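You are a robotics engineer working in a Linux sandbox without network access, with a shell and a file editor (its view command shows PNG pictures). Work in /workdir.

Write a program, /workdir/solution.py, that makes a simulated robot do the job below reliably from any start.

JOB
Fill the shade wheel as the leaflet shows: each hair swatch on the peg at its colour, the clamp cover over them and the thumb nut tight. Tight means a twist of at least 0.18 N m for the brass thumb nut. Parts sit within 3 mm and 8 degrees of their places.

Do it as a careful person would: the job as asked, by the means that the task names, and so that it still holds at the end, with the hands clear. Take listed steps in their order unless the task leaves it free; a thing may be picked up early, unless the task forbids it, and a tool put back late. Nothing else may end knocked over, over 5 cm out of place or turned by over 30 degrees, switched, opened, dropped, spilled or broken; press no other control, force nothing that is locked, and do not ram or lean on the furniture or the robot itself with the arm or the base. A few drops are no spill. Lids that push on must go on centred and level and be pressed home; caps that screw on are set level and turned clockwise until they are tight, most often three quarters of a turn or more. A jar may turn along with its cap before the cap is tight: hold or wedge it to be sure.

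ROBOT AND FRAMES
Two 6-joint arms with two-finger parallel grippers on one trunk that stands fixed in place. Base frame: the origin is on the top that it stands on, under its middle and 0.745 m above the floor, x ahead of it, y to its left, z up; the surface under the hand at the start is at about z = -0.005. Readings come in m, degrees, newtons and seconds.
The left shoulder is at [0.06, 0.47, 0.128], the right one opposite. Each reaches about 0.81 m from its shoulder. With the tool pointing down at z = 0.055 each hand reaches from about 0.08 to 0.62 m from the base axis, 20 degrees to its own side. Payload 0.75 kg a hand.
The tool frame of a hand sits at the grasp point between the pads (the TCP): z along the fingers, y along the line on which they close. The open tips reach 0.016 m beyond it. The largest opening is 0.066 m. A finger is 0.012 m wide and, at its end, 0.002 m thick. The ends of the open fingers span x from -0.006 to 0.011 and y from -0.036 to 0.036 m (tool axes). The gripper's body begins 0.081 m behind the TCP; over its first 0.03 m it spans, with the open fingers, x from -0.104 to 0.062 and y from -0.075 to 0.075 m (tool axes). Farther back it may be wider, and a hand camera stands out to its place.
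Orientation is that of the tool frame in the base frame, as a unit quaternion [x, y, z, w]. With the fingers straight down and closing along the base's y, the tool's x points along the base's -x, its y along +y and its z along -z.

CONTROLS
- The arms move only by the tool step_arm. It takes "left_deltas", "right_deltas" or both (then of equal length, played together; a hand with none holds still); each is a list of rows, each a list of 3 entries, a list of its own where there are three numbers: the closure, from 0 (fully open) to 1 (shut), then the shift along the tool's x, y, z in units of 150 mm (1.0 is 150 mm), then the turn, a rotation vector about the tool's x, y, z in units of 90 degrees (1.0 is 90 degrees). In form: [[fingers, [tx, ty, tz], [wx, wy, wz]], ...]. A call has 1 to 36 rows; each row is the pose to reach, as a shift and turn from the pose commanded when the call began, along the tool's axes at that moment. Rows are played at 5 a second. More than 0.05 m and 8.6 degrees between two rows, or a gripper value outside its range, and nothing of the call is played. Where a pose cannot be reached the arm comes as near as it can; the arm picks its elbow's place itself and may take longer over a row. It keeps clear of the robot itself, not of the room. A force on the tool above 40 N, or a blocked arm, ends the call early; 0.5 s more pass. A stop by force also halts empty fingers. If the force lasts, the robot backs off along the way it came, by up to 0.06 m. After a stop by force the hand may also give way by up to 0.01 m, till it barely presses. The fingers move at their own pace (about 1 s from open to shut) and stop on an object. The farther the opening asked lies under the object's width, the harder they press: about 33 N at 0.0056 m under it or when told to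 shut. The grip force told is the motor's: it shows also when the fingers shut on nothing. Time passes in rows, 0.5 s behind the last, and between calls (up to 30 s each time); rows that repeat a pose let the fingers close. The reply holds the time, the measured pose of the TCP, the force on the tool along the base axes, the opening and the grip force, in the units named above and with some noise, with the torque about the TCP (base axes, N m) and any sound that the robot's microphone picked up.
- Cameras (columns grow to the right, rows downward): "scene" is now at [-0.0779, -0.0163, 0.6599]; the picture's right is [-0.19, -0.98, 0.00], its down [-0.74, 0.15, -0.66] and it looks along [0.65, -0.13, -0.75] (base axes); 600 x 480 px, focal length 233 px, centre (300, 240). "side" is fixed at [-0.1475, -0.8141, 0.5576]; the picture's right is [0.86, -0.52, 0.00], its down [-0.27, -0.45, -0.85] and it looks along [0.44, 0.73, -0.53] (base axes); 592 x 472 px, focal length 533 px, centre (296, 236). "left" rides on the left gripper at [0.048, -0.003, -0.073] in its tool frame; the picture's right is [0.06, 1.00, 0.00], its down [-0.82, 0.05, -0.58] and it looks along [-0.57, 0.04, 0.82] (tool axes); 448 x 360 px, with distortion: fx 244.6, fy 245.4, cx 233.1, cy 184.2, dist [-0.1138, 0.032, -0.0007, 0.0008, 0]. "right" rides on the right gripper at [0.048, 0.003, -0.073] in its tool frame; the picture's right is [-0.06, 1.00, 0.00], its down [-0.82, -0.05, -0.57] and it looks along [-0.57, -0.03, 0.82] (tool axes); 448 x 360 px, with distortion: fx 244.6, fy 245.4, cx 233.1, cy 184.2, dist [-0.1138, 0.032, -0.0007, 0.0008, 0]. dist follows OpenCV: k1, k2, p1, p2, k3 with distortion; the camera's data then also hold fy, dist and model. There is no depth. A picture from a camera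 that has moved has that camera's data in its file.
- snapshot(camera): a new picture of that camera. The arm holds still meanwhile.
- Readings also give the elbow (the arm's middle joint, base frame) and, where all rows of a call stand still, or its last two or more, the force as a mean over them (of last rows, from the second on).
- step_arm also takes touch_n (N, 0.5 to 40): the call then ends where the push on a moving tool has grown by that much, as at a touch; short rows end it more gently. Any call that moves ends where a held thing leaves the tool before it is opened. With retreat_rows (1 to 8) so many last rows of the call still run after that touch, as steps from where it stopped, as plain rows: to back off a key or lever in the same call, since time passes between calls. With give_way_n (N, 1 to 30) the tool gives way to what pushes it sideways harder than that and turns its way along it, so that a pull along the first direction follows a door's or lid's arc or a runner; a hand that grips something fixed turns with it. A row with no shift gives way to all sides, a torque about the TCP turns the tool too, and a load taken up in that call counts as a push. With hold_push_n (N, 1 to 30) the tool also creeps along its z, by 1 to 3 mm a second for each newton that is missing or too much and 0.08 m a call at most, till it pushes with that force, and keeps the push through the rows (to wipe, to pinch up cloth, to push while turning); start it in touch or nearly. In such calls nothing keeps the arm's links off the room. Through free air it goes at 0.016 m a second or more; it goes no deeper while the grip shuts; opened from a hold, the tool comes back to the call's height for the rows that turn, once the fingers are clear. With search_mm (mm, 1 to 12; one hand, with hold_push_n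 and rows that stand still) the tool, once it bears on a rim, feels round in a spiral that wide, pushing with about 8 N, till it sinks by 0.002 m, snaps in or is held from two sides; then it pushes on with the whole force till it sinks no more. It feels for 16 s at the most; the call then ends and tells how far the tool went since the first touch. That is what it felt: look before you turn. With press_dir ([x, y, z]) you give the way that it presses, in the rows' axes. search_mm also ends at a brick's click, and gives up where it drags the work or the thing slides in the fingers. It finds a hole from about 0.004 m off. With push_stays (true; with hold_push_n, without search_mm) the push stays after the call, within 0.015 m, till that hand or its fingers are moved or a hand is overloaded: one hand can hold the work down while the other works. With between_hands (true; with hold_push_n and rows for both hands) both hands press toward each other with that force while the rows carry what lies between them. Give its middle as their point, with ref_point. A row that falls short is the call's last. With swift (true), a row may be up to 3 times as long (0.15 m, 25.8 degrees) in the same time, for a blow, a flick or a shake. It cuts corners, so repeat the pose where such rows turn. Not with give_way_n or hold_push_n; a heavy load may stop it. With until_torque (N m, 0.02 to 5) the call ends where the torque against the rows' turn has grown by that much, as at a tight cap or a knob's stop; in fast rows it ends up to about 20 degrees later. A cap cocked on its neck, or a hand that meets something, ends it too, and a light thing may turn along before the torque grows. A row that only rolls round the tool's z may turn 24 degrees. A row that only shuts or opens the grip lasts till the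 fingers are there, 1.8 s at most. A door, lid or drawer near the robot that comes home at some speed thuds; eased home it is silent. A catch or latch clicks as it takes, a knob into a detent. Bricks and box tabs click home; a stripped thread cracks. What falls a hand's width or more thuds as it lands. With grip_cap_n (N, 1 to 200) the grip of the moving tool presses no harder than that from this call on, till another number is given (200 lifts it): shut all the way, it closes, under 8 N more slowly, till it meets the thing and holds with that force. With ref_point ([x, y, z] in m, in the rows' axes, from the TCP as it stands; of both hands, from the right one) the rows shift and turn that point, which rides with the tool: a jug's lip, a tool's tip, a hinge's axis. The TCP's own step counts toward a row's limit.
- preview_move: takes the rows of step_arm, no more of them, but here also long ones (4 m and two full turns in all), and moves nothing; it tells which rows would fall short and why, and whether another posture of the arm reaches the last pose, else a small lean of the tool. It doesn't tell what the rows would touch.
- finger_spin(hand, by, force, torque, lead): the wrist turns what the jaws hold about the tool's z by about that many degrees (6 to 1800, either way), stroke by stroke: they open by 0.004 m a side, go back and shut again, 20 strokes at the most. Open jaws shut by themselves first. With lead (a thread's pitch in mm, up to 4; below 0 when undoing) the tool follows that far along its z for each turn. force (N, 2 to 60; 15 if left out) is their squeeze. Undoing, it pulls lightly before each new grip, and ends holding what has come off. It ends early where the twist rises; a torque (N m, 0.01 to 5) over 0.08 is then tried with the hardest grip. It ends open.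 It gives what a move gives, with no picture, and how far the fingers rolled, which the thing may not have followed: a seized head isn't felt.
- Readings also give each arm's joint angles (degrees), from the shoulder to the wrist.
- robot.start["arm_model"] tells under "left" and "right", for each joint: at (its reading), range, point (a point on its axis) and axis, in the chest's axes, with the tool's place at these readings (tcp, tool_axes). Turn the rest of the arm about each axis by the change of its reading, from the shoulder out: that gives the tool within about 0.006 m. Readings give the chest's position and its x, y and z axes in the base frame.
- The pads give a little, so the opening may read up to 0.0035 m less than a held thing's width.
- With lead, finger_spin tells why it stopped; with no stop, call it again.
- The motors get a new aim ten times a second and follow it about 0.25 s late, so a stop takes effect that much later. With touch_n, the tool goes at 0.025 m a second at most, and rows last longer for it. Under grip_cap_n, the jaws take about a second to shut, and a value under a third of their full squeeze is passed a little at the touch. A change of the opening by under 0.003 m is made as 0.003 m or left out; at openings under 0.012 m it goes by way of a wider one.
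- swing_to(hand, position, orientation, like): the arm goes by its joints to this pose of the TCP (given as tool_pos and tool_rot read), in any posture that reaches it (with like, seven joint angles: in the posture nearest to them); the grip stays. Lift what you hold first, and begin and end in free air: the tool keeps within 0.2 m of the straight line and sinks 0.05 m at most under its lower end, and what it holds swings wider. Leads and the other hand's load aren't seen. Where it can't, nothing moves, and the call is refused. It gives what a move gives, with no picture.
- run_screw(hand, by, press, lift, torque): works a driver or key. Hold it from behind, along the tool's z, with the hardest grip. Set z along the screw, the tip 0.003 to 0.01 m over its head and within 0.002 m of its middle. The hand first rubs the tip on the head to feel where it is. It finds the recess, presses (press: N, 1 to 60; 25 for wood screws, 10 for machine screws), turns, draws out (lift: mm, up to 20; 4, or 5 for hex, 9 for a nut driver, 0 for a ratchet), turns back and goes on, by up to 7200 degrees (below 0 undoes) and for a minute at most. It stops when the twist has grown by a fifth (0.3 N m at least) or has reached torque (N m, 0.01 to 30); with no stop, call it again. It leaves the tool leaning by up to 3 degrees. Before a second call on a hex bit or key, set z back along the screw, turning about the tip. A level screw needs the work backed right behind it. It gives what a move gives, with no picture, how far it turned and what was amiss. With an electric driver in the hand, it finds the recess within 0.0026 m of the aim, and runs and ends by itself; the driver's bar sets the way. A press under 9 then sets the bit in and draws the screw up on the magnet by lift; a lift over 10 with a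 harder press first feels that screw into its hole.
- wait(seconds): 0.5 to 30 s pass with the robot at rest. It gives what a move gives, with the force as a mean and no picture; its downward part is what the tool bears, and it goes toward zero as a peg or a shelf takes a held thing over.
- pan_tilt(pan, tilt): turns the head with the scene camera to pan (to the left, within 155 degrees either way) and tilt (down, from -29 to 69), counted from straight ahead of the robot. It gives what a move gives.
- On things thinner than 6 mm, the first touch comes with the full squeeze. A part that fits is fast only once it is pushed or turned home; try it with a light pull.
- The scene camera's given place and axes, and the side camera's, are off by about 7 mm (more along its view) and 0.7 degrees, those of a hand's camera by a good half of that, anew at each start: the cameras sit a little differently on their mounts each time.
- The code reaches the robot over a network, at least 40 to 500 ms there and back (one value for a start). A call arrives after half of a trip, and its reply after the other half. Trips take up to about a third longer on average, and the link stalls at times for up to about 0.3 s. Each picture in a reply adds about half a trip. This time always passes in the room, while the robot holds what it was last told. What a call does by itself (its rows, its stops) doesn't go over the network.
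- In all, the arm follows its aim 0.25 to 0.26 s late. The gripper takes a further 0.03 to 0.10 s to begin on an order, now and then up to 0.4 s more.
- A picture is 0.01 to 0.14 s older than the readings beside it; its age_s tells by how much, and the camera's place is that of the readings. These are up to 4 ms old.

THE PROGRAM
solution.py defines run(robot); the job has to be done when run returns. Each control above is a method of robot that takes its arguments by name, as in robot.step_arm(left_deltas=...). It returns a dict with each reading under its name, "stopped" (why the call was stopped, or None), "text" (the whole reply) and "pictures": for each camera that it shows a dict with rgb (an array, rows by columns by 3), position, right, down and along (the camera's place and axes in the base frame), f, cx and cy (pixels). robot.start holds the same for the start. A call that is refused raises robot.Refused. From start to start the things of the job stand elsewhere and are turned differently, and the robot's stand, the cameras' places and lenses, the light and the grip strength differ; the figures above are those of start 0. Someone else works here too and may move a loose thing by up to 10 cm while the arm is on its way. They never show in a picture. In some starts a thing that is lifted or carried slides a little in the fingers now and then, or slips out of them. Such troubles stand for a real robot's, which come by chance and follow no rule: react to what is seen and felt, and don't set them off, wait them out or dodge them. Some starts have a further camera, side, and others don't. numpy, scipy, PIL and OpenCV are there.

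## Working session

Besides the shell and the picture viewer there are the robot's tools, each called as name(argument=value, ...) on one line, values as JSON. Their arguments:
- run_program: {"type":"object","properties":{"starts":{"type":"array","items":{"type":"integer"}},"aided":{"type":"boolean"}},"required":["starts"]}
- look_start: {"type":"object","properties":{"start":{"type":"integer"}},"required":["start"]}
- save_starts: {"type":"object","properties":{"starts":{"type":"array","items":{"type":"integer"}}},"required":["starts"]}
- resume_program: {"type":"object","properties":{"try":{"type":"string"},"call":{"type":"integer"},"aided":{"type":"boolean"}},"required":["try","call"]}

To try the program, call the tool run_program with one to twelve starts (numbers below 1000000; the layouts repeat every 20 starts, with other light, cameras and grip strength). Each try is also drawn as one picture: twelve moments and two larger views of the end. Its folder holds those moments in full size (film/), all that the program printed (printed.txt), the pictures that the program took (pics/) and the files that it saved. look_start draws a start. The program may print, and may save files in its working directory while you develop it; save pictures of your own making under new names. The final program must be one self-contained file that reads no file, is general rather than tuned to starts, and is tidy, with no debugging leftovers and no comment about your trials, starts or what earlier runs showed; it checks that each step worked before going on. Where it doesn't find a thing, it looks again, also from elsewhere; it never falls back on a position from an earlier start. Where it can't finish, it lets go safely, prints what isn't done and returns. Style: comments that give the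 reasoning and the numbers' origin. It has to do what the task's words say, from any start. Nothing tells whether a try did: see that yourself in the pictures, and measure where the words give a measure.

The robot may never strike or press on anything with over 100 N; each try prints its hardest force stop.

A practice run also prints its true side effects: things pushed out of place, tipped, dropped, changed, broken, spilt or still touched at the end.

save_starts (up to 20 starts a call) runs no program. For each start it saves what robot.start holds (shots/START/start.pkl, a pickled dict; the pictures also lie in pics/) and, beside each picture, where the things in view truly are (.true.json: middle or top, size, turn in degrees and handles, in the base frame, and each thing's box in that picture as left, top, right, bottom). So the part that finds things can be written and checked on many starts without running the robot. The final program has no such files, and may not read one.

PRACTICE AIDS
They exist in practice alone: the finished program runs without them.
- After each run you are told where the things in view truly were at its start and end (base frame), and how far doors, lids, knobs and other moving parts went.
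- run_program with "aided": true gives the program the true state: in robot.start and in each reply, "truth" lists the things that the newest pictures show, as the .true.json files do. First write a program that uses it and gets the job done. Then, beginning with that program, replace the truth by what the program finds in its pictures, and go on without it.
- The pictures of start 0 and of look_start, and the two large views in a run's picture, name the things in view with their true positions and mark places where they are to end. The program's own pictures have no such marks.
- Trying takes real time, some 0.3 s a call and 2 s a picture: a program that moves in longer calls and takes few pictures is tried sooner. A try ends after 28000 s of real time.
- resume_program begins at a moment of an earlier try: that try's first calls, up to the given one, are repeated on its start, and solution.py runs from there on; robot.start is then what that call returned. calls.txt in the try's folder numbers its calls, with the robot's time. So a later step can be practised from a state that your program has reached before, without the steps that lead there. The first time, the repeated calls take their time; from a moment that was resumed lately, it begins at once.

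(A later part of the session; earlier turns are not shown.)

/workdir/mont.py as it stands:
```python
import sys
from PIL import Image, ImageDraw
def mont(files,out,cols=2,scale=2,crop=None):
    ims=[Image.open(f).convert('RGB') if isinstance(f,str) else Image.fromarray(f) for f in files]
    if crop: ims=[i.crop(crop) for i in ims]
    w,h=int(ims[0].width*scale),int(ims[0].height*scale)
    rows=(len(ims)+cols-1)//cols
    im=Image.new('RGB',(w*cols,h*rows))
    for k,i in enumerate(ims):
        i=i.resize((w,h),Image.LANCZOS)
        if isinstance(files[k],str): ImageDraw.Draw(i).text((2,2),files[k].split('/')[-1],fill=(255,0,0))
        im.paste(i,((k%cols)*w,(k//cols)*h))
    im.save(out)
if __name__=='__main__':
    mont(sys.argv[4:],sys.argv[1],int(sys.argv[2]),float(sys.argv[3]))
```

```bash
cd /workdir && cat src/c_vision.py src/d_find.py
```

```text
# ------------------------------------------------------------------------------------ seeing

class Picture:
    """One picture with its lens. `camera` is the camera's pose; `hidden` marks covered pixels."""

    def __init__(self, data):
        self.rgb = data["rgb"].astype(np.float32)
        self.camera = shift(*1000 * np.asarray(data["position"]))
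        axes = np.transpose([data["right"], data["down"], data["along"]])
        self.camera[:3, :3] = Rotation.from_matrix(axes).as_matrix()
        self.focal = np.array([data["f"], data.get("fy", data["f"])])
        self.centre = np.array([data["cx"], data["cy"]]) - 0.5      # counted from pixel middles
        self.lens = np.asarray(data.get("dist", np.zeros(5)))
        self.hidden = np.zeros(self.rgb.shape[:2], np.uint8)
        self.joints = None      # of the arm that carries the camera

    def project(self, points):
        """Pixels of points given in the camera's frame."""
        depth = np.maximum(points[..., 2], 1.0)
        x, y = points[..., 0] / depth, points[..., 1] / depth
        k1, k2, p1, p2, _ = self.lens
        r2 = np.minimum(x * x + y * y, 3.0)     # the polynomial holds only near the picture
        gain = 1 + r2 * (k1 + r2 * k2) + 2 * np.clip(p1 * y + p2 * x, -0.1, 0.1)
        return np.stack([x * gain + p2 * r2, y * gain + p1 * r2], -1) * self.focal + self.centre

    def pixels(self, points):
        """Pixels of points given in the base frame."""
        return self.project(moved(inv(self.camera), points))

    def shows(self, pixels):
        inside = np.all((pixels > 3) & (pixels < np.array(self.hidden.shape[::-1]) - 4), axis=-1)
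        return inside & (sample(self.hidden, pixels) == 0)

    def hide(self, polygon):
        """Mark a polygon, and the 4 px beside it that an edge search would run into."""
        polygon = np.clip(polygon, -5000, 5000).round().astype(np.int32)
        cv2.fillPoly(self.hidden, [polygon], 255)
        cv2.polylines(self.hidden, [polygon], True, 255, 8)

    def hull(self, points):
        return cv2.convexHull(np.clip(self.project(points), -5000, 5000).round().astype(np.int32))


def sample(image, pixels):
    """The image's values at an array of pixels, interpolated."""
    flat = pixels.reshape(-1, 2).astype(np.float32)
    rows = np.pad(flat, ((0, 512 - len(flat) % 512), (0, 0))).reshape(-1, 512, 2)
    values = cv2.remap(image, rows, None, cv2.INTER_LINEAR, borderMode=cv2.BORDER_REPLICATE)
    values = values.reshape((-1,) + image.shape[2:])[:len(flat)]
    return values.reshape(pixels.shape[:-1] + image.shape[2:])


def visible_edges(picture, shape, view):
    """The elements that show when the shape has the pose `view` in the camera's frame.

    Gives their pixels, their normals in the picture, how many pixels each moves along its normal
    for a change of the pose, and their ink and play in pixels.
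    """
    points, tangents = shape.elements[:, :3], shape.elements[:, 3:6]
    wall, radius, ink, level, play = shape.elements[:, 6:].T
    outward = unit(np.cross(points - inv(view)[:3, 3], tangents))
    points = points + radius[:, None] * outward
    pixels, ahead, aside = picture.project(
        moved(view, [points, points + 0.1 * tangents, points + 0.1 * outward]))
    normals = unit((ahead - pixels)[:, ::-1] * (-1, 1))
    scale = np.sum((aside - pixels) * normals, 1) / 0.1
    tops = np.zeros(picture.hidden.shape, np.float32)
    for solid in sorted(shape.solids, key=lambda corners: corners[:, 2].max()):
        cv2.fillConvexPoly(tops, picture.hull(moved(view, solid)), float(solid[:, 2].max()))
    covered = sample(cv2.dilate(tops, np.ones((5, 5))), pixels) > level + 2
    # A wall's foot shows only from its own side, and two edges under 3 px apart blur into one.
    other = scale * wall * outward[:, 2]
    distinct = np.where(wall > 0, other < -3, (other < 0.7) | (other > 3))
    keep = picture.shows(pixels) & distinct & ~covered
    slopes = scale[:, None] * np.c_[outward, np.cross(points, outward)]
    ink = ink * scale * norm(outward[:, :2], axis=1)
    return pixels[keep], normals[keep], slopes[keep], ink[keep], (play * scale)[keep]


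def edge_profiles(picture, pixels, normals, ink, reach):
    """How much the picture looks like an edge (0 to 1) at each half pixel along the normals."""
    steps = np.arange(-2 * reach - 6, 2 * reach + 7) / 2
    track = pixels[:, None] + normals[:, None] * steps[:, None]
    along = (normals[:, ::-1] * (-1, 1))[:, None]
    colours = sample(picture.rgb, np.array([track - along, track, track + along])).mean(0)
    # Model of a 6 px window: two flat colours, blurred by 0.75 px, with ink (grey 45) between.
    windows = np.lib.stride_tricks.sliding_window_view(colours - 45.0, 13, axis=1)
    x = np.arange(-6, 7) / 2
    sides = np.stack([ndtr((sign * x - ink[:, None] / 2) / 0.75) for sign in (1, -1)], 2)
    flat = np.sum(windows.sum(3) ** 2, 2) / 13
    explained = np.sum((windows @ np.linalg.qr(sides)[0][:, None]) ** 2, (2, 3)) - flat
    # The added 1500 halves the score of a step of 12 grey levels, which is about the wood's grain.
    return np.maximum(explained, 0) / (np.sum(windows ** 2, (2, 3)) - flat + 1500)


class Fit:
    """The pose near `guess` at which a shape's edges lie on those of the pictures.

    `spread` is how far the guess may be off, along and about its own axes; `in_hand` fits in the
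    tool's frame, given the camera's mount. `support` is the share of the visible elements that
    found an edge, `count` their number, and `information` the inverse covariance of the pose.
    """

    def __init__(self, shape, pictures, guess, spread, mount=None):
        self.shape, self.pose, self.spread = shape, guess, np.asarray(spread, float)
        self.views = [(picture, inv(picture.camera if mount is None else mount))
                      for picture in pictures]
        self.support, self.count, self.information = 0.0, 0, np.zeros((6, 6))
        slopes = self.measure(1)[0]
        if len(slopes) < 12:
            return
        reach = 2.5 * np.percentile(norm(slopes * self.spread, axis=1), 90)
        self.search(int(np.clip(reach, 4, 40)))
        for reach in (4, 2, 2):
            self.refine(guess, reach)

    def measure(self, reach):
        found = []
        for picture, to_camera in self.views:
            pixels, normals, slopes, ink, play = visible_edges(
                picture, self.shape, to_camera @ self.pose)
            found.append((slopes, edge_profiles(picture, pixels, normals, ink, reach), play))
        return [np.concatenate(column) for column in zip(*found)]

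    def search(self, reach):
        """Try random poses, ever closer round the best, on ever sharper profiles."""
        slopes, profiles, _ = self.measure(reach)
        random, best = np.random.default_rng(0), np.zeros((1, 6))
        for width in (1.0, 0.5, 0.3, 0.15, 0.08):
            tries = best[random.integers(len(best), size=1000)]
            tries = np.vstack([best, tries + width * random.normal(size=(1000, 6))])
            slack = 1 + 2 * int(width * reach / 4 + 1)
            blurred = cv2.blur(cv2.dilate(profiles ** 3, np.ones((1, slack))), (slack, 1))
            columns = np.rint(2 * (tries * self.spread) @ slopes.T).astype(int) + 2 * reach
            scores = blurred[np.arange(len(slopes)), np.clip(columns, 0, 4 * reach)].mean(1)
            best = tries[np.argsort(0.004 * np.sum(tries ** 2, 1) - scores)[:12]]
        self.pose = self.pose @ pose(best[0] * self.spread)

    def refine(self, guess, reach):
        """Least squares on the nearest edges, with little weight for those that don't agree."""
        slopes, profiles, play = self.measure(reach)
        steps = np.arange(-2 * reach, 2 * reach + 1) / 2
        column = np.argmax((profiles * (1 - 0.3 * (steps / reach) ** 2))[:, 1:-1], 1) + 1
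        before, peak, after = (profiles[np.arange(len(column)), column + i] for i in (-1, 0, 1))
        between = 0.5 * (before - after) / np.minimum(before - 2 * peak + after, -1e-9)
        offsets = steps[column] + np.clip(between, -1, 1) / 2
        real = (peak > 0.35) & (abs(between) < 1.5)
        noise = np.hypot(0.4, play)     # px; generous, as neighbouring elements err together
        prior, drift, step = np.diag(self.spread ** -2), vector_of(inv(guess) @ self.pose), np.zeros(6)
        for _ in range(8):
            misses = (offsets - slopes @ step) / noise
            weights = real / noise ** 2 / (1 + (misses / (0.7 * reach)) ** 2) ** 2
            self.information = (slopes.T * weights) @ slopes
            step = np.linalg.solve(self.information + prior,
                                   (slopes.T * weights) @ offsets - prior @ drift)
        self.pose = self.pose @ pose(step)
        self.count = int(np.sum(real & (abs(misses) < 1.6)))
        self.support = self.count / max(len(real), 12)


# ----------------------------------------------------------------------------------- finding

def plan_view(picture, height, cell):
    """The picture redrawn as a map of the table at that height: colours, validity, positions."""
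    x, y = np.mgrid[20:620:cell, -700:700:cell]     # all that the arms can reach
    points = np.stack([x, y, np.full(x.shape, height)], -1)
    pixels = picture.pixels(points)
    seen = picture.shows(pixels) & (unit(points - picture.camera[:3, 3])[..., 2] < -0.5)
    left, top, width, length = cv2.boundingRect(seen.astype(np.uint8))
    part = np.s_[top:top + length + 1, left:left + width + 1]
    return sample(picture.rgb, pixels[part]), seen[part], points[part]


def spot_wheel(picture, height):
    """The empty wheel's rough pose, by matching a drawing of its stripes, and the correlation."""
    cell, half = 3, 31
    colours, seen, points = plan_view(picture, height, cell)
    colours[~seen] = np.median(colours[seen], 0)
    colours = cv2.copyMakeBorder(cv2.blur(colours, (3, 3)), *[half] * 4, cv2.BORDER_REPLICATE)
    stripe = np.array([(48, -5, 0), (88, -5, 0), (88, 5, 0), (48, 5, 0)])
    matches = []
    for yaw in np.arange(0, 360, 4) * DEG:
        drawing = np.full((cell * (2 * half + 1),) * 2 + (3,), WOOD, np.float32)
        for slot, colour in zip(SLOTS, COLOURS.values()):
            corners = moved(turn("z", yaw) @ slot, stripe)[:, 1::-1] + len(drawing) // 2
            cv2.fillConvexPoly(drawing, corners.round().astype(np.int32), colour)
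        drawing = cv2.blur(drawing, (7, 7))[1::cell, 1::cell]
        scores = cv2.matchTemplate(colours, drawing, cv2.TM_CCOEFF_NORMED) * seen
        best = np.unravel_index(scores.argmax(), scores.shape)
        matches.append((shift(*points[best]) @ turn("z", yaw), scores[best]))
    return max(matches, key=lambda match: match[1])


LEAFLET_LEAN = 28 * DEG     # an A3 sheet, 420 by 297, on a stand


def spot_leaflet(picture, table):
    """The leaflet's pose: origin in the middle of its foot, z up the sheet, x out of its back."""
    paper = cv2.blur(picture.rgb.min(2), (3, 3))
    borders = []
    for inset in (8, -8):
        width, foot, top = 210 - inset, inset, 297 - inset
        borders.append([(0, y, z) for y in np.linspace(-190, 190, 12) for z in (foot, foot, top)]
                       + [(0, y, z) for z in np.linspace(20, 277, 6) for y in (-width, width)])
    places = np.mgrid[250:700:5, -400:400:10, 0:1].reshape(3, -1).T + table * Z
    matches = []
    for yaw in np.arange(-40, 41, 2) * DEG:
        sheet = turn("z", yaw) @ turn("y", LEAFLET_LEAN)
        inner, outer = sample(paper, picture.pixels(
            moved(sheet, borders)[:, None] + places[:, None]))
        scores = np.clip(inner - outer, -40, 40).mean(1)
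        matches.append((shift(*places[scores.argmax()]) @ sheet, scores.max() / 40))
    return max(matches, key=lambda match: match[1])


def spot_outlines(picture, shape, middle, height, yaws):
    """Rough poses, best first, at which a shape seems to lie flat with its foot at that height."""
    cell, half = 1.5, 36
    colours, seen, points = plan_view(picture, height + middle[2], cell)
    # Squared gradients tell an edge's direction whichever side is brighter; all but faint ones
    # count alike.
    field = np.sum((cv2.Sobel(colours, -1, 0, 1) + 1j * cv2.Sobel(colours, -1, 1, 0)) ** 2, 2)
    field = np.pad(field / (abs(field) + 100.0 ** 2) * seen, half)
    size = [cv2.getOptimalDFTSize(length) for length in field.shape]
    spectrum = np.fft.fft2(field, size)
    edges = shape.elements[shape.elements[:, 6] <= 0]
    outward = np.cross(edges[:, 3:6], Z)
    outline = (edges[:, :3] + edges[:, 7:8] * outward - middle) @ (1, 1j, 0) / cell
    scores = []
    for spin in np.exp(1j * yaws):
        across = [np.exp(-(np.arange(-half, half + 1) - axis[:, None]) ** 2 / 1.5)
                  for axis in ((outline * spin).real, (outline * spin).imag)]
        template = (across[0].T * (outward @ (1, 1j, 0) * spin) ** 2) @ across[1]
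        match = np.fft.ifft2(spectrum * np.fft.fft2(template.astype(np.complex64), size).conj())
        scores.append(match.real[:len(seen), :seen.shape[1]] / (1.5 * np.pi * len(edges)))
    best, which = np.max(scores, 0), np.argmax(scores, 0)
    peaks = np.argwhere((best == cv2.dilate(best, np.ones((7, 7)))) & (best > 0.28))
    peaks = sorted(map(tuple, peaks), key=lambda peak: -best[peak])[:24]
    return [shift(*points[peak]) @ turn("z", yaws[which[peak]]) @ shift(*-middle) for peak in peaks]
```

```bash
cd /workdir && cat src/e_arm.py src/f_cell.py
```

```text
# ---------------------------------------------------------------------------------- the arms

class Setback(Exception):
    """A step didn't work; the part is looked for and tried again."""


DOWN = turn("y", np.pi)         # the tool pointing down
TIP = np.array([4.0, 0, 16])    # the middle between the fingertips' edges, in the tool frame
FULL_OPENING = 66.0
# How far the task's description says the camera mounts may be off, and the joints.
MOUNT_SPREAD = np.array([3, 3, 3, 0.4 * DEG, 0.4 * DEG, 0.4 * DEG])
JOINT_SPREAD = 2 * DEG


class Arm:
    """One arm. It takes and gives true poses, and turns them into the robot's own reckoning."""
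    CRANK, UPPER, FORE, HAND = 59.55, 300.0, 300.0, 199.75      # links, from the arm_model
    REAL_JOINTS = [0, 1, 3, 4, 5, 6]                            # the third reading is a dummy

    def __init__(self, robot, hand):
        self.robot, self.hand, self.reading = robot, hand, robot.start
        model = robot.start["arm_model"][hand]
        self.shoulder = 1000 * np.add(model["point"][1], robot.start["chest position"])
        sense = np.sign(model["axis"][0][2])        # the left arm counts its rolls mirrored
        self.signs = np.array([sense, 1, 1, sense, 1, sense])
        self.limits = np.array(model["range"])[self.REAL_JOINTS] * DEG
        self.told_mounts = [inv(self.told()) @ Picture(robot.start["pictures"][hand]).camera]
        self.mount = self.told_mounts[0]    # the camera's true pose in the tool frame
        self.offsets = np.zeros(6)          # true joint angles minus read ones
        self.aim = self.told()              # the pose last commanded
        self.closure = 0.0

    # Kinematics; both directions also take stacks.

    def forward(self, joints):
        waist, shoulder, elbow, forearm, wrist, roll = np.moveaxis(joints, -1, 0)
        return (shift(*self.shoulder) @ turn("z", waist) @ turn("y", shoulder)
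                @ shift(self.CRANK, 0, self.UPPER) @ turn("y", elbow) @ shift(z=self.FORE)
                @ turn("z", forearm) @ turn("y", wrist) @ turn("z", roll) @ shift(z=self.HAND))

    def wrist(self, tool):
        """The wrist's centre, from the shoulder."""
        return tool[..., :3, 3] - self.HAND * tool[..., :3, 2] - self.shoulder

    def inverse(self, tool):
        """Joint angles with the elbow up; out of reach, the arm comes out straight."""
        x, y, z = np.moveaxis(self.wrist(tool), -1, 0)
        upper, crank = np.hypot(self.CRANK, self.UPPER), np.arctan2(self.CRANK, self.UPPER)
        bend = np.arccos(np.clip((x * x + y * y + z * z - upper ** 2 - self.FORE ** 2)
                                 / (2 * upper * self.FORE), -1, 1))
        lean = (np.arctan2(np.hypot(x, y), z)
                - np.arctan2(self.FORE * np.sin(bend), upper + self.FORE * np.cos(bend)))
        waist = np.arctan2(y, x)
        rest = turn("y", -lean - bend) @ turn("z", -waist) @ tool
        return np.stack([waist, lean - crank, bend + crank,
                         np.arctan2(rest[..., 1, 2], rest[..., 0, 2]),
                         np.arccos(np.clip(rest[..., 2, 2], -1, 1)),
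                         np.arctan2(rest[..., 2, 1], -rest[..., 2, 0])], -1)

    def told(self):
        matrix = shift(*1000 * np.array(self.reading[self.hand + "_tool_pos"]))
        matrix[:3, :3] = Rotation.from_quat(self.reading[self.hand + "_tool_rot"]).as_matrix()
        return matrix

    def tool(self):
        return self.forward(self.inverse(self.told()) + self.offsets)

    def as_told(self, tool):
        return self.forward(self.inverse(tool) - self.offsets)

    def opening(self):
        return 1000 * self.reading[self.hand + "_opening"]

    def strain(self, tools):
        """0 for easy poses, growing toward a straight arm or a joint's end; inf if out of reach."""
        joints = self.inverse(tools) - self.offsets
        room = np.minimum(joints - self.limits[:, 0], self.limits[:, 1] - joints).min(-1) / DEG
        room = np.minimum(room, joints[..., 4] / DEG - 20)      # a straight wrist is singular
        reach = norm(self.wrist(tools), axis=-1)                # 606 with the arm straight
        cost = (np.maximum(reach - 550, 0) / 35) ** 2 + (np.maximum(12 - room, 0) / 8) ** 2
        return np.where((room < 3) | (reach > 598) | (reach < 170), np.inf, cost)

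    def raised(self, tool, height):
        """The pose lifted to at least that height, and drawn in as far as the reach demands."""
        tool = shift(z=max(height - tool[2, 3], 0)) @ tool
        wrist = self.wrist(tool)
        excess = norm(wrist[:2]) - np.sqrt(595 ** 2 - wrist[2] ** 2)
        return shift(*-max(excess, 0) * unit(wrist[:2])) @ tool

    # Commands.

    def play(self, aims, **options):
        """Go through these commanded poses, one per row."""
        steps = [vector_of(inv(self.aim) @ aim) for aim in aims]
        rows = [[self.closure, (step[:3] / 150).tolist(), (step[3:] / (90 * DEG)).tolist()]
                for step in steps]
        self.reading = self.robot.step_arm(**{self.hand + "_deltas": rows}, **options)
        self.arrive(aims[-1])

    def arrive(self, aim):
        if self.reading["stopped"]:
            self.aim = self.told()      # near enough until the next swing sets it exactly
            raise Setback(f"the {self.hand} arm was stopped: {self.reading['stopped']}")
        self.aim = aim

    def slide(self, aim, pace=20.0):
        """Move the commanded pose straight to `aim`, by `pace` a row."""
        step = vector_of(inv(self.aim) @ aim)
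        count = int(max(norm(step[:3]) / pace, norm(step[3:]) / (6 * DEG))) + 1
        self.play([self.aim @ pose(step * (row + 1) / count) for row in range(count)])

    def swing(self, tool):
        """Go to a pose along a straight line in joint space."""
        aim, like = self.as_told(tool), np.zeros(7)
        like[self.REAL_JOINTS] = self.inverse(aim) * self.signs / DEG
        self.reading = self.robot.swing_to(
            hand=self.hand, position=(aim[:3, 3] / 1000).tolist(), like=like.tolist(),
            orientation=Rotation.from_matrix(aim[:3, :3]).as_quat().tolist())
        self.arrive(aim)

    def steer(self, goal, point=TIP, turning=False, pace=10.0):
        """Shift the command by what still parts a point of the tool from its place in `goal`.

        Friction keeps the tool up to 15 mm from its command, but that lag stays much the same
        while the tool keeps moving one way. Small turns are followed in jerks, so the last steps
        of an approach are made without them.
        """
        now = self.tool()
        if not turning:
            goal = shift(*moved(goal, point) - moved(now, point)) @ now
        wanted, told = self.as_told(goal), self.told()
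        aim = self.aim.copy()
        if turning:
            aim[:3, :3] = wanted[:3, :3] @ told[:3, :3].T @ aim[:3, :3]
        aim[:3, 3] += wanted[:3, 3] - told[:3, 3]
        self.slide(aim, pace)

    def grip(self, opening):
        """Set the fingers; a row that only does this lasts until they are there."""
        self.closure = 1 - opening / FULL_OPENING
        self.play([self.aim])

    def told_mount(self):
        """The mount that the robot assumes; a median, as the readings are rounded."""
        return pose(np.median([vector_of(mount) for mount in self.told_mounts], 0))

    def look(self):
        picture = Picture(self.robot.snapshot(camera=self.hand)["pictures"][self.hand])
        if len(self.told_mounts) < 40:
            self.told_mounts.append(inv(self.told()) @ picture.camera)
        picture.joints = self.inverse(picture.camera @ inv(self.told_mount()))
        picture.camera = self.forward(picture.joints + self.offsets) @ self.mount
        for corners in finger_outlines(self.opening()):
            corners = np.vstack([corners[0] * (1, 4, 1), corners, corners[-1] * (2, 1, 1.4),
                                 corners[-1] * (1, 12, 1)])
            outline = np.linspace(corners[:-1], corners[1:], 6, axis=1).reshape(-1, 3)
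            picture.hide(picture.project(moved(inv(self.mount), outline)))
        return picture


# ------------------------------------------------------------------ the work place, calibrated

# Corners of the gripper's body in the tool frame: bracket, camera, finger rail and motor.
BODY = np.array([(x, side * y, z) for side in (1, -1) for x, y, z in (
    (-112, 25, -85), (-115, 25, -135), (-70, 25, -81), (62, 25, -75), (30, 35, -48), (-25, 35, -48),
    (35, 76, -81), (-35, 76, -81), (35, 35, -220), (-35, 35, -220))] + [(62, 0, -75)], float)
TRAVEL_HEIGHT = 145.0   # of the tool above the table: a held part passes 40 mm over the stud


class Cell:
    """Both arms, the wheel and the leaflet: where they are, and how to get about among them."""

    def __init__(self, robot):
        self.robot = robot
        self.arms = [Arm(robot, hand) for hand in ("left", "right")]
        self.wheel = self.leaflet = None
        self.palettes = {}      # the twelve colours as each hand's camera sees them

    @property
    def table(self):
        return self.wheel[2, 3] - DISC_HEIGHT

    def clearance(self, tools):
        """The least distance of the gripper's body from the things around, for stacked poses."""
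        body = BODY @ np.swapaxes(tools[..., :3, :3], -1, -2) + tools[..., None, :3, 3]
        x, y, z = np.moveaxis(moved(inv(self.wheel), body), -1, 0)
        behind, across, up = np.moveaxis(moved(inv(self.leaflet), body), -1, 0)
        return np.min([
            z + DISC_HEIGHT - 22,                                   # parts on their boards
            np.maximum(np.hypot(x, y) - 125, z - 8),                # swatches on the wheel
            np.maximum(np.hypot(x, y) - 20, z - STUD_HEIGHT),
            np.max([-behind, abs(across) - 220, up - 297], 0),
            norm(body[..., :2], axis=-1) - 45], 0).min(-1)          # the trunk

    def cost(self, arm, tools, margin=12.0):
        """How awkward poses are for that arm; inf where it can't or mustn't go."""
        gap = self.clearance(tools) - margin
        return arm.strain(tools) + np.where(gap < 0, np.inf, (np.maximum(15 - gap, 0) / 10) ** 2)

    def rise(self, arm):
        if arm.tool()[2, 3] < self.table + TRAVEL_HEIGHT - 20:
            arm.slide(arm.as_told(arm.raised(arm.tool(), self.table + TRAVEL_HEIGHT)))

    def travel(self, arm, goal):
        """Swing to a pose in free air, by way of a higher and nearer one if that keeps clearer."""
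        other = self.arms[arm is self.arms[0]]
        if norm(other.tool()[:2, 3] - self.parking(other)[:2, 3]) > 50:
            self.park(other)
        self.cross(arm, goal)

    def cross(self, arm, goal):
        self.rise(arm)
        start, end = arm.inverse(arm.tool()), arm.inverse(goal)
        middle, routes = arm.forward((start + end) / 2), [[end]]
        for back, up in ((0, 40), (40, 40), (60, 90), (100, 120)):
            via = arm.raised(shift(-back) @ middle, middle[2, 3] + up)
            if np.isfinite(arm.strain(via)):
                routes.append([arm.inverse(via), end])

        def gap(route):
            path = arm.forward(np.linspace([start] + route[:-1], route, 20))
            return min(self.clearance(path).min(), path[..., 2, 3].min() - self.table - 100)
        enough = min(30, gap([start]) - 3, self.clearance(goal) - 3)
        for joints in max(routes, key=lambda route: min(gap(route), enough)):
            arm.swing(arm.forward(joints))

    @staticmethod
    def parking(arm):
        """Straight ahead of its shoulder, where the other arm never comes."""
        return shift(280, arm.shoulder[1], 220) @ DOWN

    def park(self, arm):
        self.cross(arm, self.parking(arm))

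    def viewpoints(self, arm, point, distance, slants):
        """Tool poses that show a point in the picture's upper half, clear of the fingers."""
        sight = turn("y", 17 * DEG) @ shift(*-arm.mount[:3, 3])
        return np.array([
            shift(*point) @ turn("z", side) @ turn("y", slant * DEG) @ shift(z=distance)
            @ turn("z", roll - side) @ DOWN @ sight
            for slant in slants for side in np.arange(0, 360, 45 if slant else 360) * DEG
            for roll in np.arange(0, 360, 20) * DEG])

    def look_at(self, arm, point, distance, margin=20.0, square=False):
        """Take a picture of a point, from as straight above and as near at hand as may be."""
        tools = self.viewpoints(arm, point, distance, (0, 15, 30, 45))
        slant = np.arccos(unit((tools @ arm.mount)[:, :3, 3] - point)[:, 2])
        way = norm(arm.inverse(tools) - arm.inverse(arm.tool()), axis=1)
        if square:
            way = 4 * abs(heading(tools @ DOWN))
        costs = self.cost(arm, tools, margin) + (slant / (25 * DEG)) ** 2 + 0.5 * way
        costs[tools[:, 2, 3] < self.table + TRAVEL_HEIGHT - 15] = np.inf
        if not np.isfinite(costs.min()):
            raise Setback(f"the {arm.hand} hand can't look there")
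        self.rise(arm)
        if arm.closure:
            arm.grip(FULL_OPENING)
        self.travel(arm, tools[costs.argmin()])
        return arm.look()

    def find_fixtures(self):
        """Find the wheel and the leaflet roughly with the head camera, the arms out of its view."""
        for arm in self.arms:
            arm.swing(shift(z=40) @ self.parking(arm))
        for direction in (None, (0, 55), (-20, 50), (20, 50)):
            if direction:
                self.robot.pan_tilt(pan=direction[0], tilt=direction[1])
            picture = Picture(self.robot.snapshot(camera="scene")["pictures"]["scene"])
            self.wheel, wheel_match = spot_wheel(picture, DISC_HEIGHT - 5)
            self.leaflet, leaflet_match = spot_leaflet(picture, -5)
            note("fixtures", vector_of(self.wheel), wheel_match, self.leaflet[:3, 3], leaflet_match)
            if wheel_match > 0.45 and leaflet_match > 0.5:
                return
        raise Setback("the wheel and its leaflet weren't found")

    def sight_wheel(self, picture):
        """Fit the empty wheel in a picture whose camera may still be some degrees off."""
        guess = spot_wheel(picture, self.wheel[2, 3])[0]
        eye, fits = picture.camera[:3, 3], []
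        for depth in (0, -12, 12, -24, 24):
            fit = Fit(wheel_shape(), [picture], shift(*depth * unit(guess[:3, 3] - eye)) @ guess,
                      (3, 3, 5, 3 * DEG, 3 * DEG, 2 * DEG))
            fits.append(Fit(fit.shape, [picture], fit.pose, (2, 2, 3, 2 * DEG, 2 * DEG, DEG)))
            if fits[-1].support > 0.8:
                break
        return max(fits, key=lambda fit: fit.count)

    def calibrate(self):
        """Look at the wheel from six very different postures of each arm and adjust the models."""
        sights, rough = [], self.wheel
        for arm in self.arms:
            picture, used = self.look_at(arm, self.wheel[:3, 3], 250, margin=45), []
            for _ in range(12):
                used.append(picture.joints)
                fit = self.sight_wheel(picture)
                note("sight", arm.hand, fit.support, fit.count, vector_of(inv(self.wheel) @ fit.pose) / U)
                show("cal", picture, fit)
                if fit.support > 0.65 and fit.count > 120:
                    sights.append(Sight(arm, picture, fit))
                    misfit = self.adjust(sights)
                own = [sight for sight in sights if sight.arm is arm]
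                if len(own) >= 6:
                    break
                tools = self.viewpoints(arm, self.wheel[:3, 3], 215, (0, 20, 35))
                tools = tools[(self.cost(arm, tools, 35) < 1.5)
                              & (tools[:, 2, 3] > self.table + TRAVEL_HEIGHT)]
                # The roll has three times the other joints' range here, so it counts a third.
                apart = (arm.inverse(tools)[:, None] - used) / (1, 1, 1, 1, 1, 3)
                self.travel(arm, tools[norm(apart, axis=2).min(1).argmax()])
                picture = arm.look()
            if len(own) < 6 or misfit > 3:
                raise Setback(f"the {arm.hand} arm couldn't be calibrated on the wheel")
            self.palettes[arm] = np.ma.median(np.ma.stack([s.colours for s in own]), 0).data
        # The head camera misplaced the leaflet by as much as the wheel.
        self.leaflet = shift(*(self.wheel - rough)[:3, 3]) @ self.leaflet

    def adjust(self, sights):
        """Solve for the wheel's pose, the joint offsets and the mounts; gives the misfit in sigmas."""
        told = {arm: arm.told_mount() for arm in self.arms}

        def misses(unknowns):
            self.wheel = shift(*unknowns[:3]) @ turn("z", unknowns[3])
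            rows = []
            for arm, (offsets, error) in zip(self.arms, unknowns[4:].reshape(2, 2, 6)):
                arm.offsets, arm.mount = offsets.copy(), told[arm] @ pose(error)
                rows += [offsets / JOINT_SPREAD, error / MOUNT_SPREAD]
            return np.concatenate(rows + [sight.misses(self.wheel) for sight in sights])

        first = [self.wheel[:3, 3], [heading(self.wheel)]]
        for arm in self.arms:
            first += [arm.offsets, vector_of(inv(told[arm]) @ arm.mount)]
        best = least_squares(misses, np.concatenate(first), x_scale="jac", loss="soft_l1",
                             f_scale=3, ftol=1e-4, max_nfev=15).x
        return np.sqrt(np.mean(misses(best) ** 2))


class Sight:
    """What one calibration picture tells: the wheel and the fingers as its camera saw them."""
    FLOOR = np.array([0.2, 0.2, 0.2, 0.07 * DEG, 0.07 * DEG, 0.07 * DEG])   # the arm model's own error

    def __init__(self, arm, picture, wheel):
        self.arm, self.joints = arm, picture.joints
        self.wheel = inv(picture.camera) @ wheel.pose
        stripes = picture.pixels((wheel.pose @ SLOTS @ shift(72))[:, :3, 3])
        self.colours = np.ma.array(sample(cv2.blur(picture.rgb, (3, 3)), stripes))
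        self.colours[~picture.shows(stripes)] = np.ma.masked
        picture.hidden[:] = 0
        fingers = Fit(fingers_shape(FULL_OPENING), [picture], np.eye(4), MOUNT_SPREAD, arm.mount)
        self.fingers = inv(arm.mount) @ fingers.pose
        self.wheel_weight = self.weight(wheel.information, self.FLOOR)
        # All pictures of an arm share the error of the fingers' outline, so each counts less.
        self.finger_weight = self.weight(fingers.information, 3 * self.FLOOR) * (fingers.support > 0.7)

    @staticmethod
    def weight(information, floor):
        covariance = inv(information + 1e-6 * np.eye(6)) + np.diag(floor ** 2)
        return inv(np.linalg.cholesky(covariance))

    def misses(self, wheel):
        camera = self.arm.forward(self.joints + self.arm.offsets) @ self.arm.mount
        return np.r_[self.wheel_weight @ vector_of(inv(wheel) @ camera @ self.wheel),
                     self.finger_weight @ vector_of(self.arm.mount @ self.fingers)]
```

```bash
cd /workdir && cat src/g_parts.py src/h_job.py src/y_debug.py exp2.py lib.py
```

```text
# --------------------------------------------------------------------------------- the parts

def grasp_at(x, z, lean, backward=False):
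    """The tool's pose on a part, the fingertips' lowest corner at height z.

    The camera is on the side of -x, unless `backward`. Leaning about the line on which the fingers
    close moves the wrist by up to 10 cm, which is what brings far slots within reach.
    """
    return (shift(x, 0, z + 5 * abs(np.sin(lean * DEG))) @ turn("z", np.pi * backward)
            @ turn("y", lean * DEG) @ DOWN @ shift(*-TIP))


class Part:
    """A part to be fitted. The kinds below give, in the part's frame:

    middle   the middle of its top outline        width    its size between the fingers
    grasps   the ways to hold it                  dislike  a cost for each of them
    turns    the turns that leave it the same     entry    how far above its seat it meets the pin
    """
    turns = turn("z", np.arange(0, 360, 15) * DEG)
    search_yaws = np.zeros(1)

    def __init__(self, name, seat):
        self.name, self.seat = name, seat   # the seat is in the wheel's frame
        self.pose = None                    # where it was last seen lying
        self.seated = False

    def colour_at(self, picture, place, points):
        pixels = picture.pixels(moved(place, points))
        pixels = pixels[picture.shows(pixels)]
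        return np.median(sample(picture.rgb, pixels), 0) if len(pixels) else np.full(3, np.nan)


class Swatch(Part):
    shape, middle, width, entry = swatch_shape(), np.array([40.0, 0, 6]), 12.0, PEG_HEIGHT
    turns = np.eye(4)[None]
    search_yaws = np.arange(0, 360, 4) * DEG
    # Held by the tab's outer end, the fingers stay 3 mm clear of the wheel's guide blocks. The
    # camera sees the hole best from its own side and nearly upright.
    WAYS = list(itertools.product(range(-20, 31, 5), (False, True)))
    grasps = np.array([grasp_at(28.5, 1.3, *way) for way in WAYS])
    dislike = np.array([((lean - 5) / 18) ** 2 + 5 * backward for lean, backward in WAYS])

    def __init__(self, index, colour):
        super().__init__(colour + " swatch", SLOTS[index] @ shift(PEG_CIRCLE))
        self.index = index

    def matches(self, picture, place, palette):
        """Is the hair nearest to this swatch's stripe in colour? The white tab gauges the light."""
        hair = self.colour_at(picture, place, [(x, y, 7) for x in range(42, 80, 4) for y in (-2, 2)])
        tab = self.colour_at(picture, place, [(x, 0, 8) for x in range(8, 30, 3)])
        light = np.mean(np.log((tab + 20) / (palette[list(COLOURS).index("white")] + 20)))
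        apart = np.log((hair + 20) / (palette + 20)) - light
        apart = norm(apart - 0.6 * apart.mean(1, keepdims=True), axis=1)    # gloss alters lightness
        DBG['apart'] = (np.sort(apart)[:2], light)
        return light > -0.45 and apart.min() < 0.5 and apart.argmin() == self.index


class Cover(Part):
    shape, middle, width, entry = cover_shape(), np.array([0, 0, 3.0]), 32.0, STUD_HEIGHT - 8
    LEANS = np.arange(0, 31, 5)
    grasps = np.array([grasp_at(0, 6, lean) for lean in LEANS])
    dislike = ((LEANS - 15) / 15) ** 2

    def matches(self, picture, place, palette):
        colour = self.colour_at(picture, place, circle(32, 3, 24))
        return colour.max() < palette[list(COLOURS).index("grey")].max() and np.ptp(colour) < 45


class Nut(Part):
    shape, middle, width, entry = nut_shape(), np.array([0, 0, 12.0]), 32.0, STUD_HEIGHT - 24
    grasps = np.array([grasp_at(-TIP[0], 5, 0)])    # upright and on the axis that the wrist rolls on
    dislike = np.zeros(1)

    def matches(self, picture, place, palette):
        """Brass shows on the top or, when that glares, on the knurled side."""
        pixels = picture.pixels(moved(place, np.vstack([circle(10, 16, 12), circle(15, 8, 24)])))
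        red, _, blue = sample(picture.rgb, pixels).T
        return np.mean(red > 1.9 * blue + 10) > 0.2


# ----------------------------------------------------------------------------------- the job

SUPPORTS = (13.0, 6.0, 0.0)     # heights at which a part can lie flat: rails, board, bare table


def spread(along, up, tilt, yaw):
    """How far a pose may be off, in mm and degrees."""
    return np.array([along, along, up, tilt * DEG, tilt * DEG, yaw * DEG])


class Job(Cell):
    def __init__(self, robot):
        super().__init__(robot)
        self.parts = [Swatch(*entry) for entry in enumerate(COLOURS)]
        self.parts += [Cover("clamp cover", shift(z=8)), Nut("thumb nut", shift(z=24))]

    # Looking.

    def dressed_wheel(self, without=None):
        """The wheel with the parts that sit on it; each has a little play on its pin."""
        shape = wheel_shape()
        for part in self.parts:
            if part.seated and part is not without:
                shape.include(part.shape, part.seat, play=0.3)
        return shape

    def see_wheel(self, picture, part, place):
        """The wheel's pose as this picture shows it behind a part, with this posture's own error."""
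        hidden = picture.hidden.copy()
        for solid in part.shape.solids:
            picture.hide(picture.hull(moved(inv(picture.camera) @ place, solid)))
        fit = Fit(self.dressed_wheel(part), [picture], self.wheel, spread(1.5, 1, 0.2, 0.7))
        note("wheel", vector_of(inv(self.wheel) @ fit.pose) / U, fit.support, fit.count)
        show("wheel", picture, fit)
        picture.hidden = hidden
        if fit.support < 0.5:
            raise Setback("the wheel isn't seen where it was")
        return fit.pose

    def spot_parts(self, arm, picture):
        """Note where the picture shows loose parts."""
        picture.hide(picture.hull(moved(inv(picture.camera) @ self.leaflet, [
            (0, y, z) for y in np.linspace(-220, 220, 9) for z in (10, 150, 300)])))
        for kind, height in ((Swatch, 10), (Cover, 6), (Nut, 6)):
            wanted = [part for part in self.parts if isinstance(part, kind) and not part.seated]
            guesses = spot_outlines(picture, kind.shape, kind.middle, self.table + height,
                                    kind.search_yaws) if wanted else []
            fits = [Fit(kind.shape, [picture], guess, spread(2, 5, 0.5, 2)) for guess in guesses]
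            for part in wanted:
                good = [fit for fit in fits if fit.support > 0.7 and fit.count >= 22
                        and part.matches(picture, fit.pose, self.palettes[arm])]
                if good:
                    part.pose = levelled(max(good, key=lambda fit: fit.count).pose)
                    note("spotted", part.name, vector_of(part.pose) / U, [round(f.support, 2) for f in good])

    def nearer_arm(self, point):
        return min(self.arms, key=lambda arm: norm(point - arm.shoulder))

    def find(self, part):
        """Sweep the table with the hand cameras until the part has been seen."""
        for x, y in ((290, -330), (290, 290), (390, -330), (390, 290), (200, -330), (200, 290)):
            if part.pose is not None:
                return
            point = np.array([x, y, self.table])
            arm = self.nearer_arm(point)
            self.spot_parts(arm, self.look_at(arm, point, 310, square=True))
        if part.pose is None:
            raise Setback("it wasn't found")

    # Planning.

    def grasp_costs(self, arm, part, place, grasps=None):
        """The cost of each grasp (rows) at each of the part's like turns (columns)."""
        tools = place @ part.turns @ (part.grasps if grasps is None else grasps)[:, None]
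        above = shift(z=part.entry + 12) @ tools
        return np.maximum(self.cost(arm, tools, 8), self.cost(arm, above))

    def plan(self, part):
        """The arm and grasp for taking the part to its seat."""
        costs = np.array([self.grasp_costs(arm, part, part.pose).min(1) + part.dislike
                          + self.grasp_costs(arm, part, self.wheel @ part.seat).min(1)
                          for arm in self.arms])
        which, grasp = np.unravel_index(costs.argmin(), costs.shape)
        note("plan", part.name, self.arms[which].hand, part.WAYS[grasp] if isinstance(part, Swatch) else grasp, costs.min())
        if not np.isfinite(costs.min()):
            raise Setback("no arm reaches")
        return self.arms[which], part.grasps[grasp]

    def best_turn(self, arm, part, place, grasp):
        way = norm(arm.inverse(place @ part.turns @ grasp) - arm.inverse(arm.tool()), axis=1)
        return part.turns[np.argmin(self.grasp_costs(arm, part, place, grasp[None])[0] + 0.2 * way)]

    # Handling.

    def hover(self, arm, goal, height):
        """Come down to about that height over a pose, so that friction has taken up its slack."""
        self.travel(arm, arm.raised(shift(z=height + 30) @ goal, self.table + TRAVEL_HEIGHT))
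        arm.slide(arm.as_told(arm.raised(goal, goal[2, 3] + height)))

    @staticmethod
    def approach(arm, goal, point, height, tolerance, tries=6):
        """Steer a point of the tool to a height over its place in `goal`; gives what is missing."""
        for step in range(tries + 1):
            miss = moved(goal, point) + height * Z - moved(arm.tool(), point)
            if step: note("   at", height, miss, np.array(arm.reading[arm.hand + "_contact_force"]), (arm.inverse(arm.aim) - arm.inverse(arm.told())) / DEG, vector_of(inv(goal) @ arm.tool())[3:] / DEG)
            if step == tries or norm(miss[:2]) < tolerance and miss[2] > -max(tolerance, height / 8):
                return miss
            arm.steer(shift(z=height) @ goal, point)

    def relocate(self, arm, part, place, allowed):
        picture = arm.look()
        fit = Fit(part.shape, [picture], place, allowed)
        note("relocate", vector_of(inv(place) @ fit.pose) / U, fit.support, fit.count, fit.pose[2, 3] - self.table)
        show("part", picture, fit)
        if fit.support < 0.6 or not part.matches(picture, fit.pose, self.palettes[arm]):
            raise Setback("it isn't where it was")
        return fit.pose

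    def see_held(self, arm, part, picture, held):
        """The part's pose in the tool frame. The fingers fix it sideways; else it may slide."""
        fit = Fit(part.shape, [picture], held, (1.5, 0.7, 1, DEG, 2 * DEG, DEG), arm.mount)
        note("held", vector_of(inv(held) @ fit.pose) / U, fit.support, fit.count, arm.opening())
        show("held", picture, fit)
        if fit.support < 0.5 or arm.opening() < part.width - 5:
            raise Setback("it isn't in the fingers as it should be")
        return fit.pose

    def take(self, arm, part, grasp):
        """Pick the part up; gives its pose in the tool frame."""
        place = part.pose @ self.best_turn(arm, part, part.pose, grasp)
        arm.closure = 1 - (part.width + 22) / FULL_OPENING
        self.hover(arm, place @ grasp, 50)
        place = self.relocate(arm, part, place, spread(3, 5, 0.3, 2))
        arm.steer(shift(z=18) @ place @ grasp, turning=True)
        place = self.relocate(arm, part, place, spread(1.5, 2, 0.3, 1))
        self.approach(arm, place @ grasp, TIP, 6, 2.0)
        self.approach(arm, place @ grasp, TIP, 0, 0.8, 3)
        held = inv(arm.tool()) @ place
        held[1, 3] = 0
        arm.grip(0)
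        note("gripped", arm.opening(), arm.reading[arm.hand + "_finger_force"])
        part.pose = None
        held = self.see_held(arm, part, arm.look(), held)
        self.rise(arm)
        return held

    def put(self, arm, part, held):
        """Thread the held part onto its pin and lower it to its seat."""
        seat = part.seat @ self.best_turn(arm, part, self.wheel @ part.seat, inv(held))
        self.hover(arm, self.wheel @ seat @ inv(held), part.entry + 32)
        for height in (part.entry + 12, part.entry + 2):
            picture = arm.look()
            held = self.see_held(arm, part, picture, held)
            wheel = self.see_wheel(picture, part, picture.camera @ inv(arm.mount) @ held)
            goal, hole = wheel @ seat @ inv(held), held[:3, 3]
            if height > part.entry + 2:
                arm.steer(shift(z=height) @ goal, turning=True)
                self.approach(arm, goal, hole, part.entry + 6, 1.0, 3)
        self.approach(arm, goal, hole, part.entry + 2, 0.5, 8)
        self.probe(arm, part, held, seat)
        self.approach(arm, goal, hole, part.entry - 3, 1.0, 2)
        if isinstance(part, Nut):
            return
        self.approach(arm, goal, hole, 0.3, 0.8, 3)
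        self.probe(arm, part, held, seat)
        arm.grip(part.width + 14)
        arm.slide(shift(z=45) @ arm.aim)
        picture = arm.look()
        wheel = self.see_wheel(picture, part, wheel @ seat)
        fit = Fit(part.shape, [picture], wheel @ seat, spread(1.5, 3, 2, 2))
        show("seated", picture, fit)
        note("SEATED", part.name, vector_of(inv(wheel @ seat) @ fit.pose) / U, fit.support, fit.count)
        part.seated = True

    def probe(self, arm, part, held, seat):
        picture = arm.look()
        held = self.see_held(arm, part, picture, held)
        place = picture.camera @ inv(arm.mount) @ held
        note("PROBE", vector_of(inv(self.see_wheel(picture, part, place) @ seat) @ place) / U)


# ---- development hooks
import pickle, os, time
U = np.array([1, 1, 1, DEG, DEG, DEG])
np.set_printoptions(precision=2, suppress=True, linewidth=200, floatmode='fixed')
DBG = dict(n=0, t=0, k=0, out='.')
def note(*a):
    s = ' '.join('%.2f' % x if isinstance(x, (float, np.floating)) else str(x) for x in a)
    with open(DBG['out'] + '/notes.txt', 'a') as f: f.write('[%d %.0fs] %s\n' % (DBG['n'], DBG['t'], s))
def drawn(picture, *fits, k=3):
    im = cv2.resize(picture.rgb.astype(np.uint8), None, fx=k, fy=k, interpolation=cv2.INTER_CUBIC)
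    for fit, col in zip(fits, [(0, 200, 0), (255, 0, 255), (0, 0, 255)] * 9):
        tc = [t for p, t in fit.views if p is picture]
        for uv in visible_edges(picture, fit.shape, (tc[0] if tc else inv(picture.camera)) @ fit.pose)[0]:
            cv2.circle(im, tuple(np.round(((uv + .5) * k - .5) * 8).astype(int)), 12, col, -1, cv2.LINE_AA, 3)
    return im
def show(name, picture, *fits):
    if DBG.get('draw'):
        os.makedirs(DBG['out'] + '/dbg', exist_ok=True)
        cv2.imwrite(DBG['out'] + '/dbg/%04d_%s.jpg' % (DBG['n'], name), drawn(picture, *fits)[..., ::-1])
class Logged:
    def __init__(s, robot):
        s.r = robot; s.start = robot.start; s.Refused = robot.Refused; s.f = open('log.pkl', 'wb'); s.truth = {}
        pickle.dump(('start', {}, dict(robot.start)), s.f); s.t(robot.start)
    def t(s, r):
        for t in r.get('truth') or []: s.truth[t['name']] = t
    def __getattr__(s, name):
        def call(**k):
            try: r = getattr(s.r, name)(**k)
            except s.Refused as e:
                pickle.dump((name, k, str(e)), s.f); note('REFUSED', name, e); raise
            DBG['n'] += 1; DBG['t'] = r.get('time_s', DBG['t']); s.t(r)
            pickle.dump((name, k, dict(r)), s.f); s.f.flush()
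            return r
        return call
def save_state(j):
    pickle.dump(dict(wheel=j.wheel, leaflet=j.leaflet, arms=[{k: v for k, v in a.__dict__.items() if k not in ('robot', 'reading')} for a in j.arms], pal=[j.palettes[a] for a in j.arms],
        parts=[p.__dict__ for p in j.parts], rest={k: v for k, v in j.__dict__.items() if k not in ('robot', 'arms', 'parts', 'palettes')}), open(DBG['out'] + '/state%d.pkl' % DBG['n'], 'wb'))
def load_state(j, f):
    d = pickle.load(open(f, 'rb')); j.__dict__.update(d['rest'])
    for a, s, p in zip(j.arms, d['arms'], d['pal']): a.__dict__.update(s); j.palettes[a] = p
    for p, s in zip(j.parts, d['parts']): p.__dict__.update(s)
def run(robot):
    robot = Logged(robot); t0=time.time(); DBG['draw']=1
    j = Job(robot); j.find_fixtures(); j.calibrate(); save_state(j)
    for part in j.parts[:13]:
        try:
            j.find(part); arm, grasp = j.plan(part)
            j.put(arm, part, j.take(arm, part, grasp)); save_state(j)
        except Setback as e:
            print(part.name, e); break
    print(time.time()-t0)
import glob
for f in sorted(glob.glob('/workdir/src/[a-y]_*.py')): exec(compile(open(f).read(),f,'exec'))
from mont import mont
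def readlog(d):
    o=[]
    with open(d+'/log.pkl','rb') as f:
        while True:
            try:o.append(pickle.load(f))
            except EOFError:return o
def unp(d):
    p=Picture.__new__(Picture);p.__dict__.update(d);p.rgb=p.rgb.astype(np.float32);return p
def crop(p,fits,c,half=110,k=3):
    im=drawn(p,*fits,k=k);uv=np.clip(c,half,np.array([448,360])-half).astype(int)
    return im[(uv[1]-half)*k:(uv[1]+half)*k,(uv[0]-half)*k:(uv[0]+half)*k]
```

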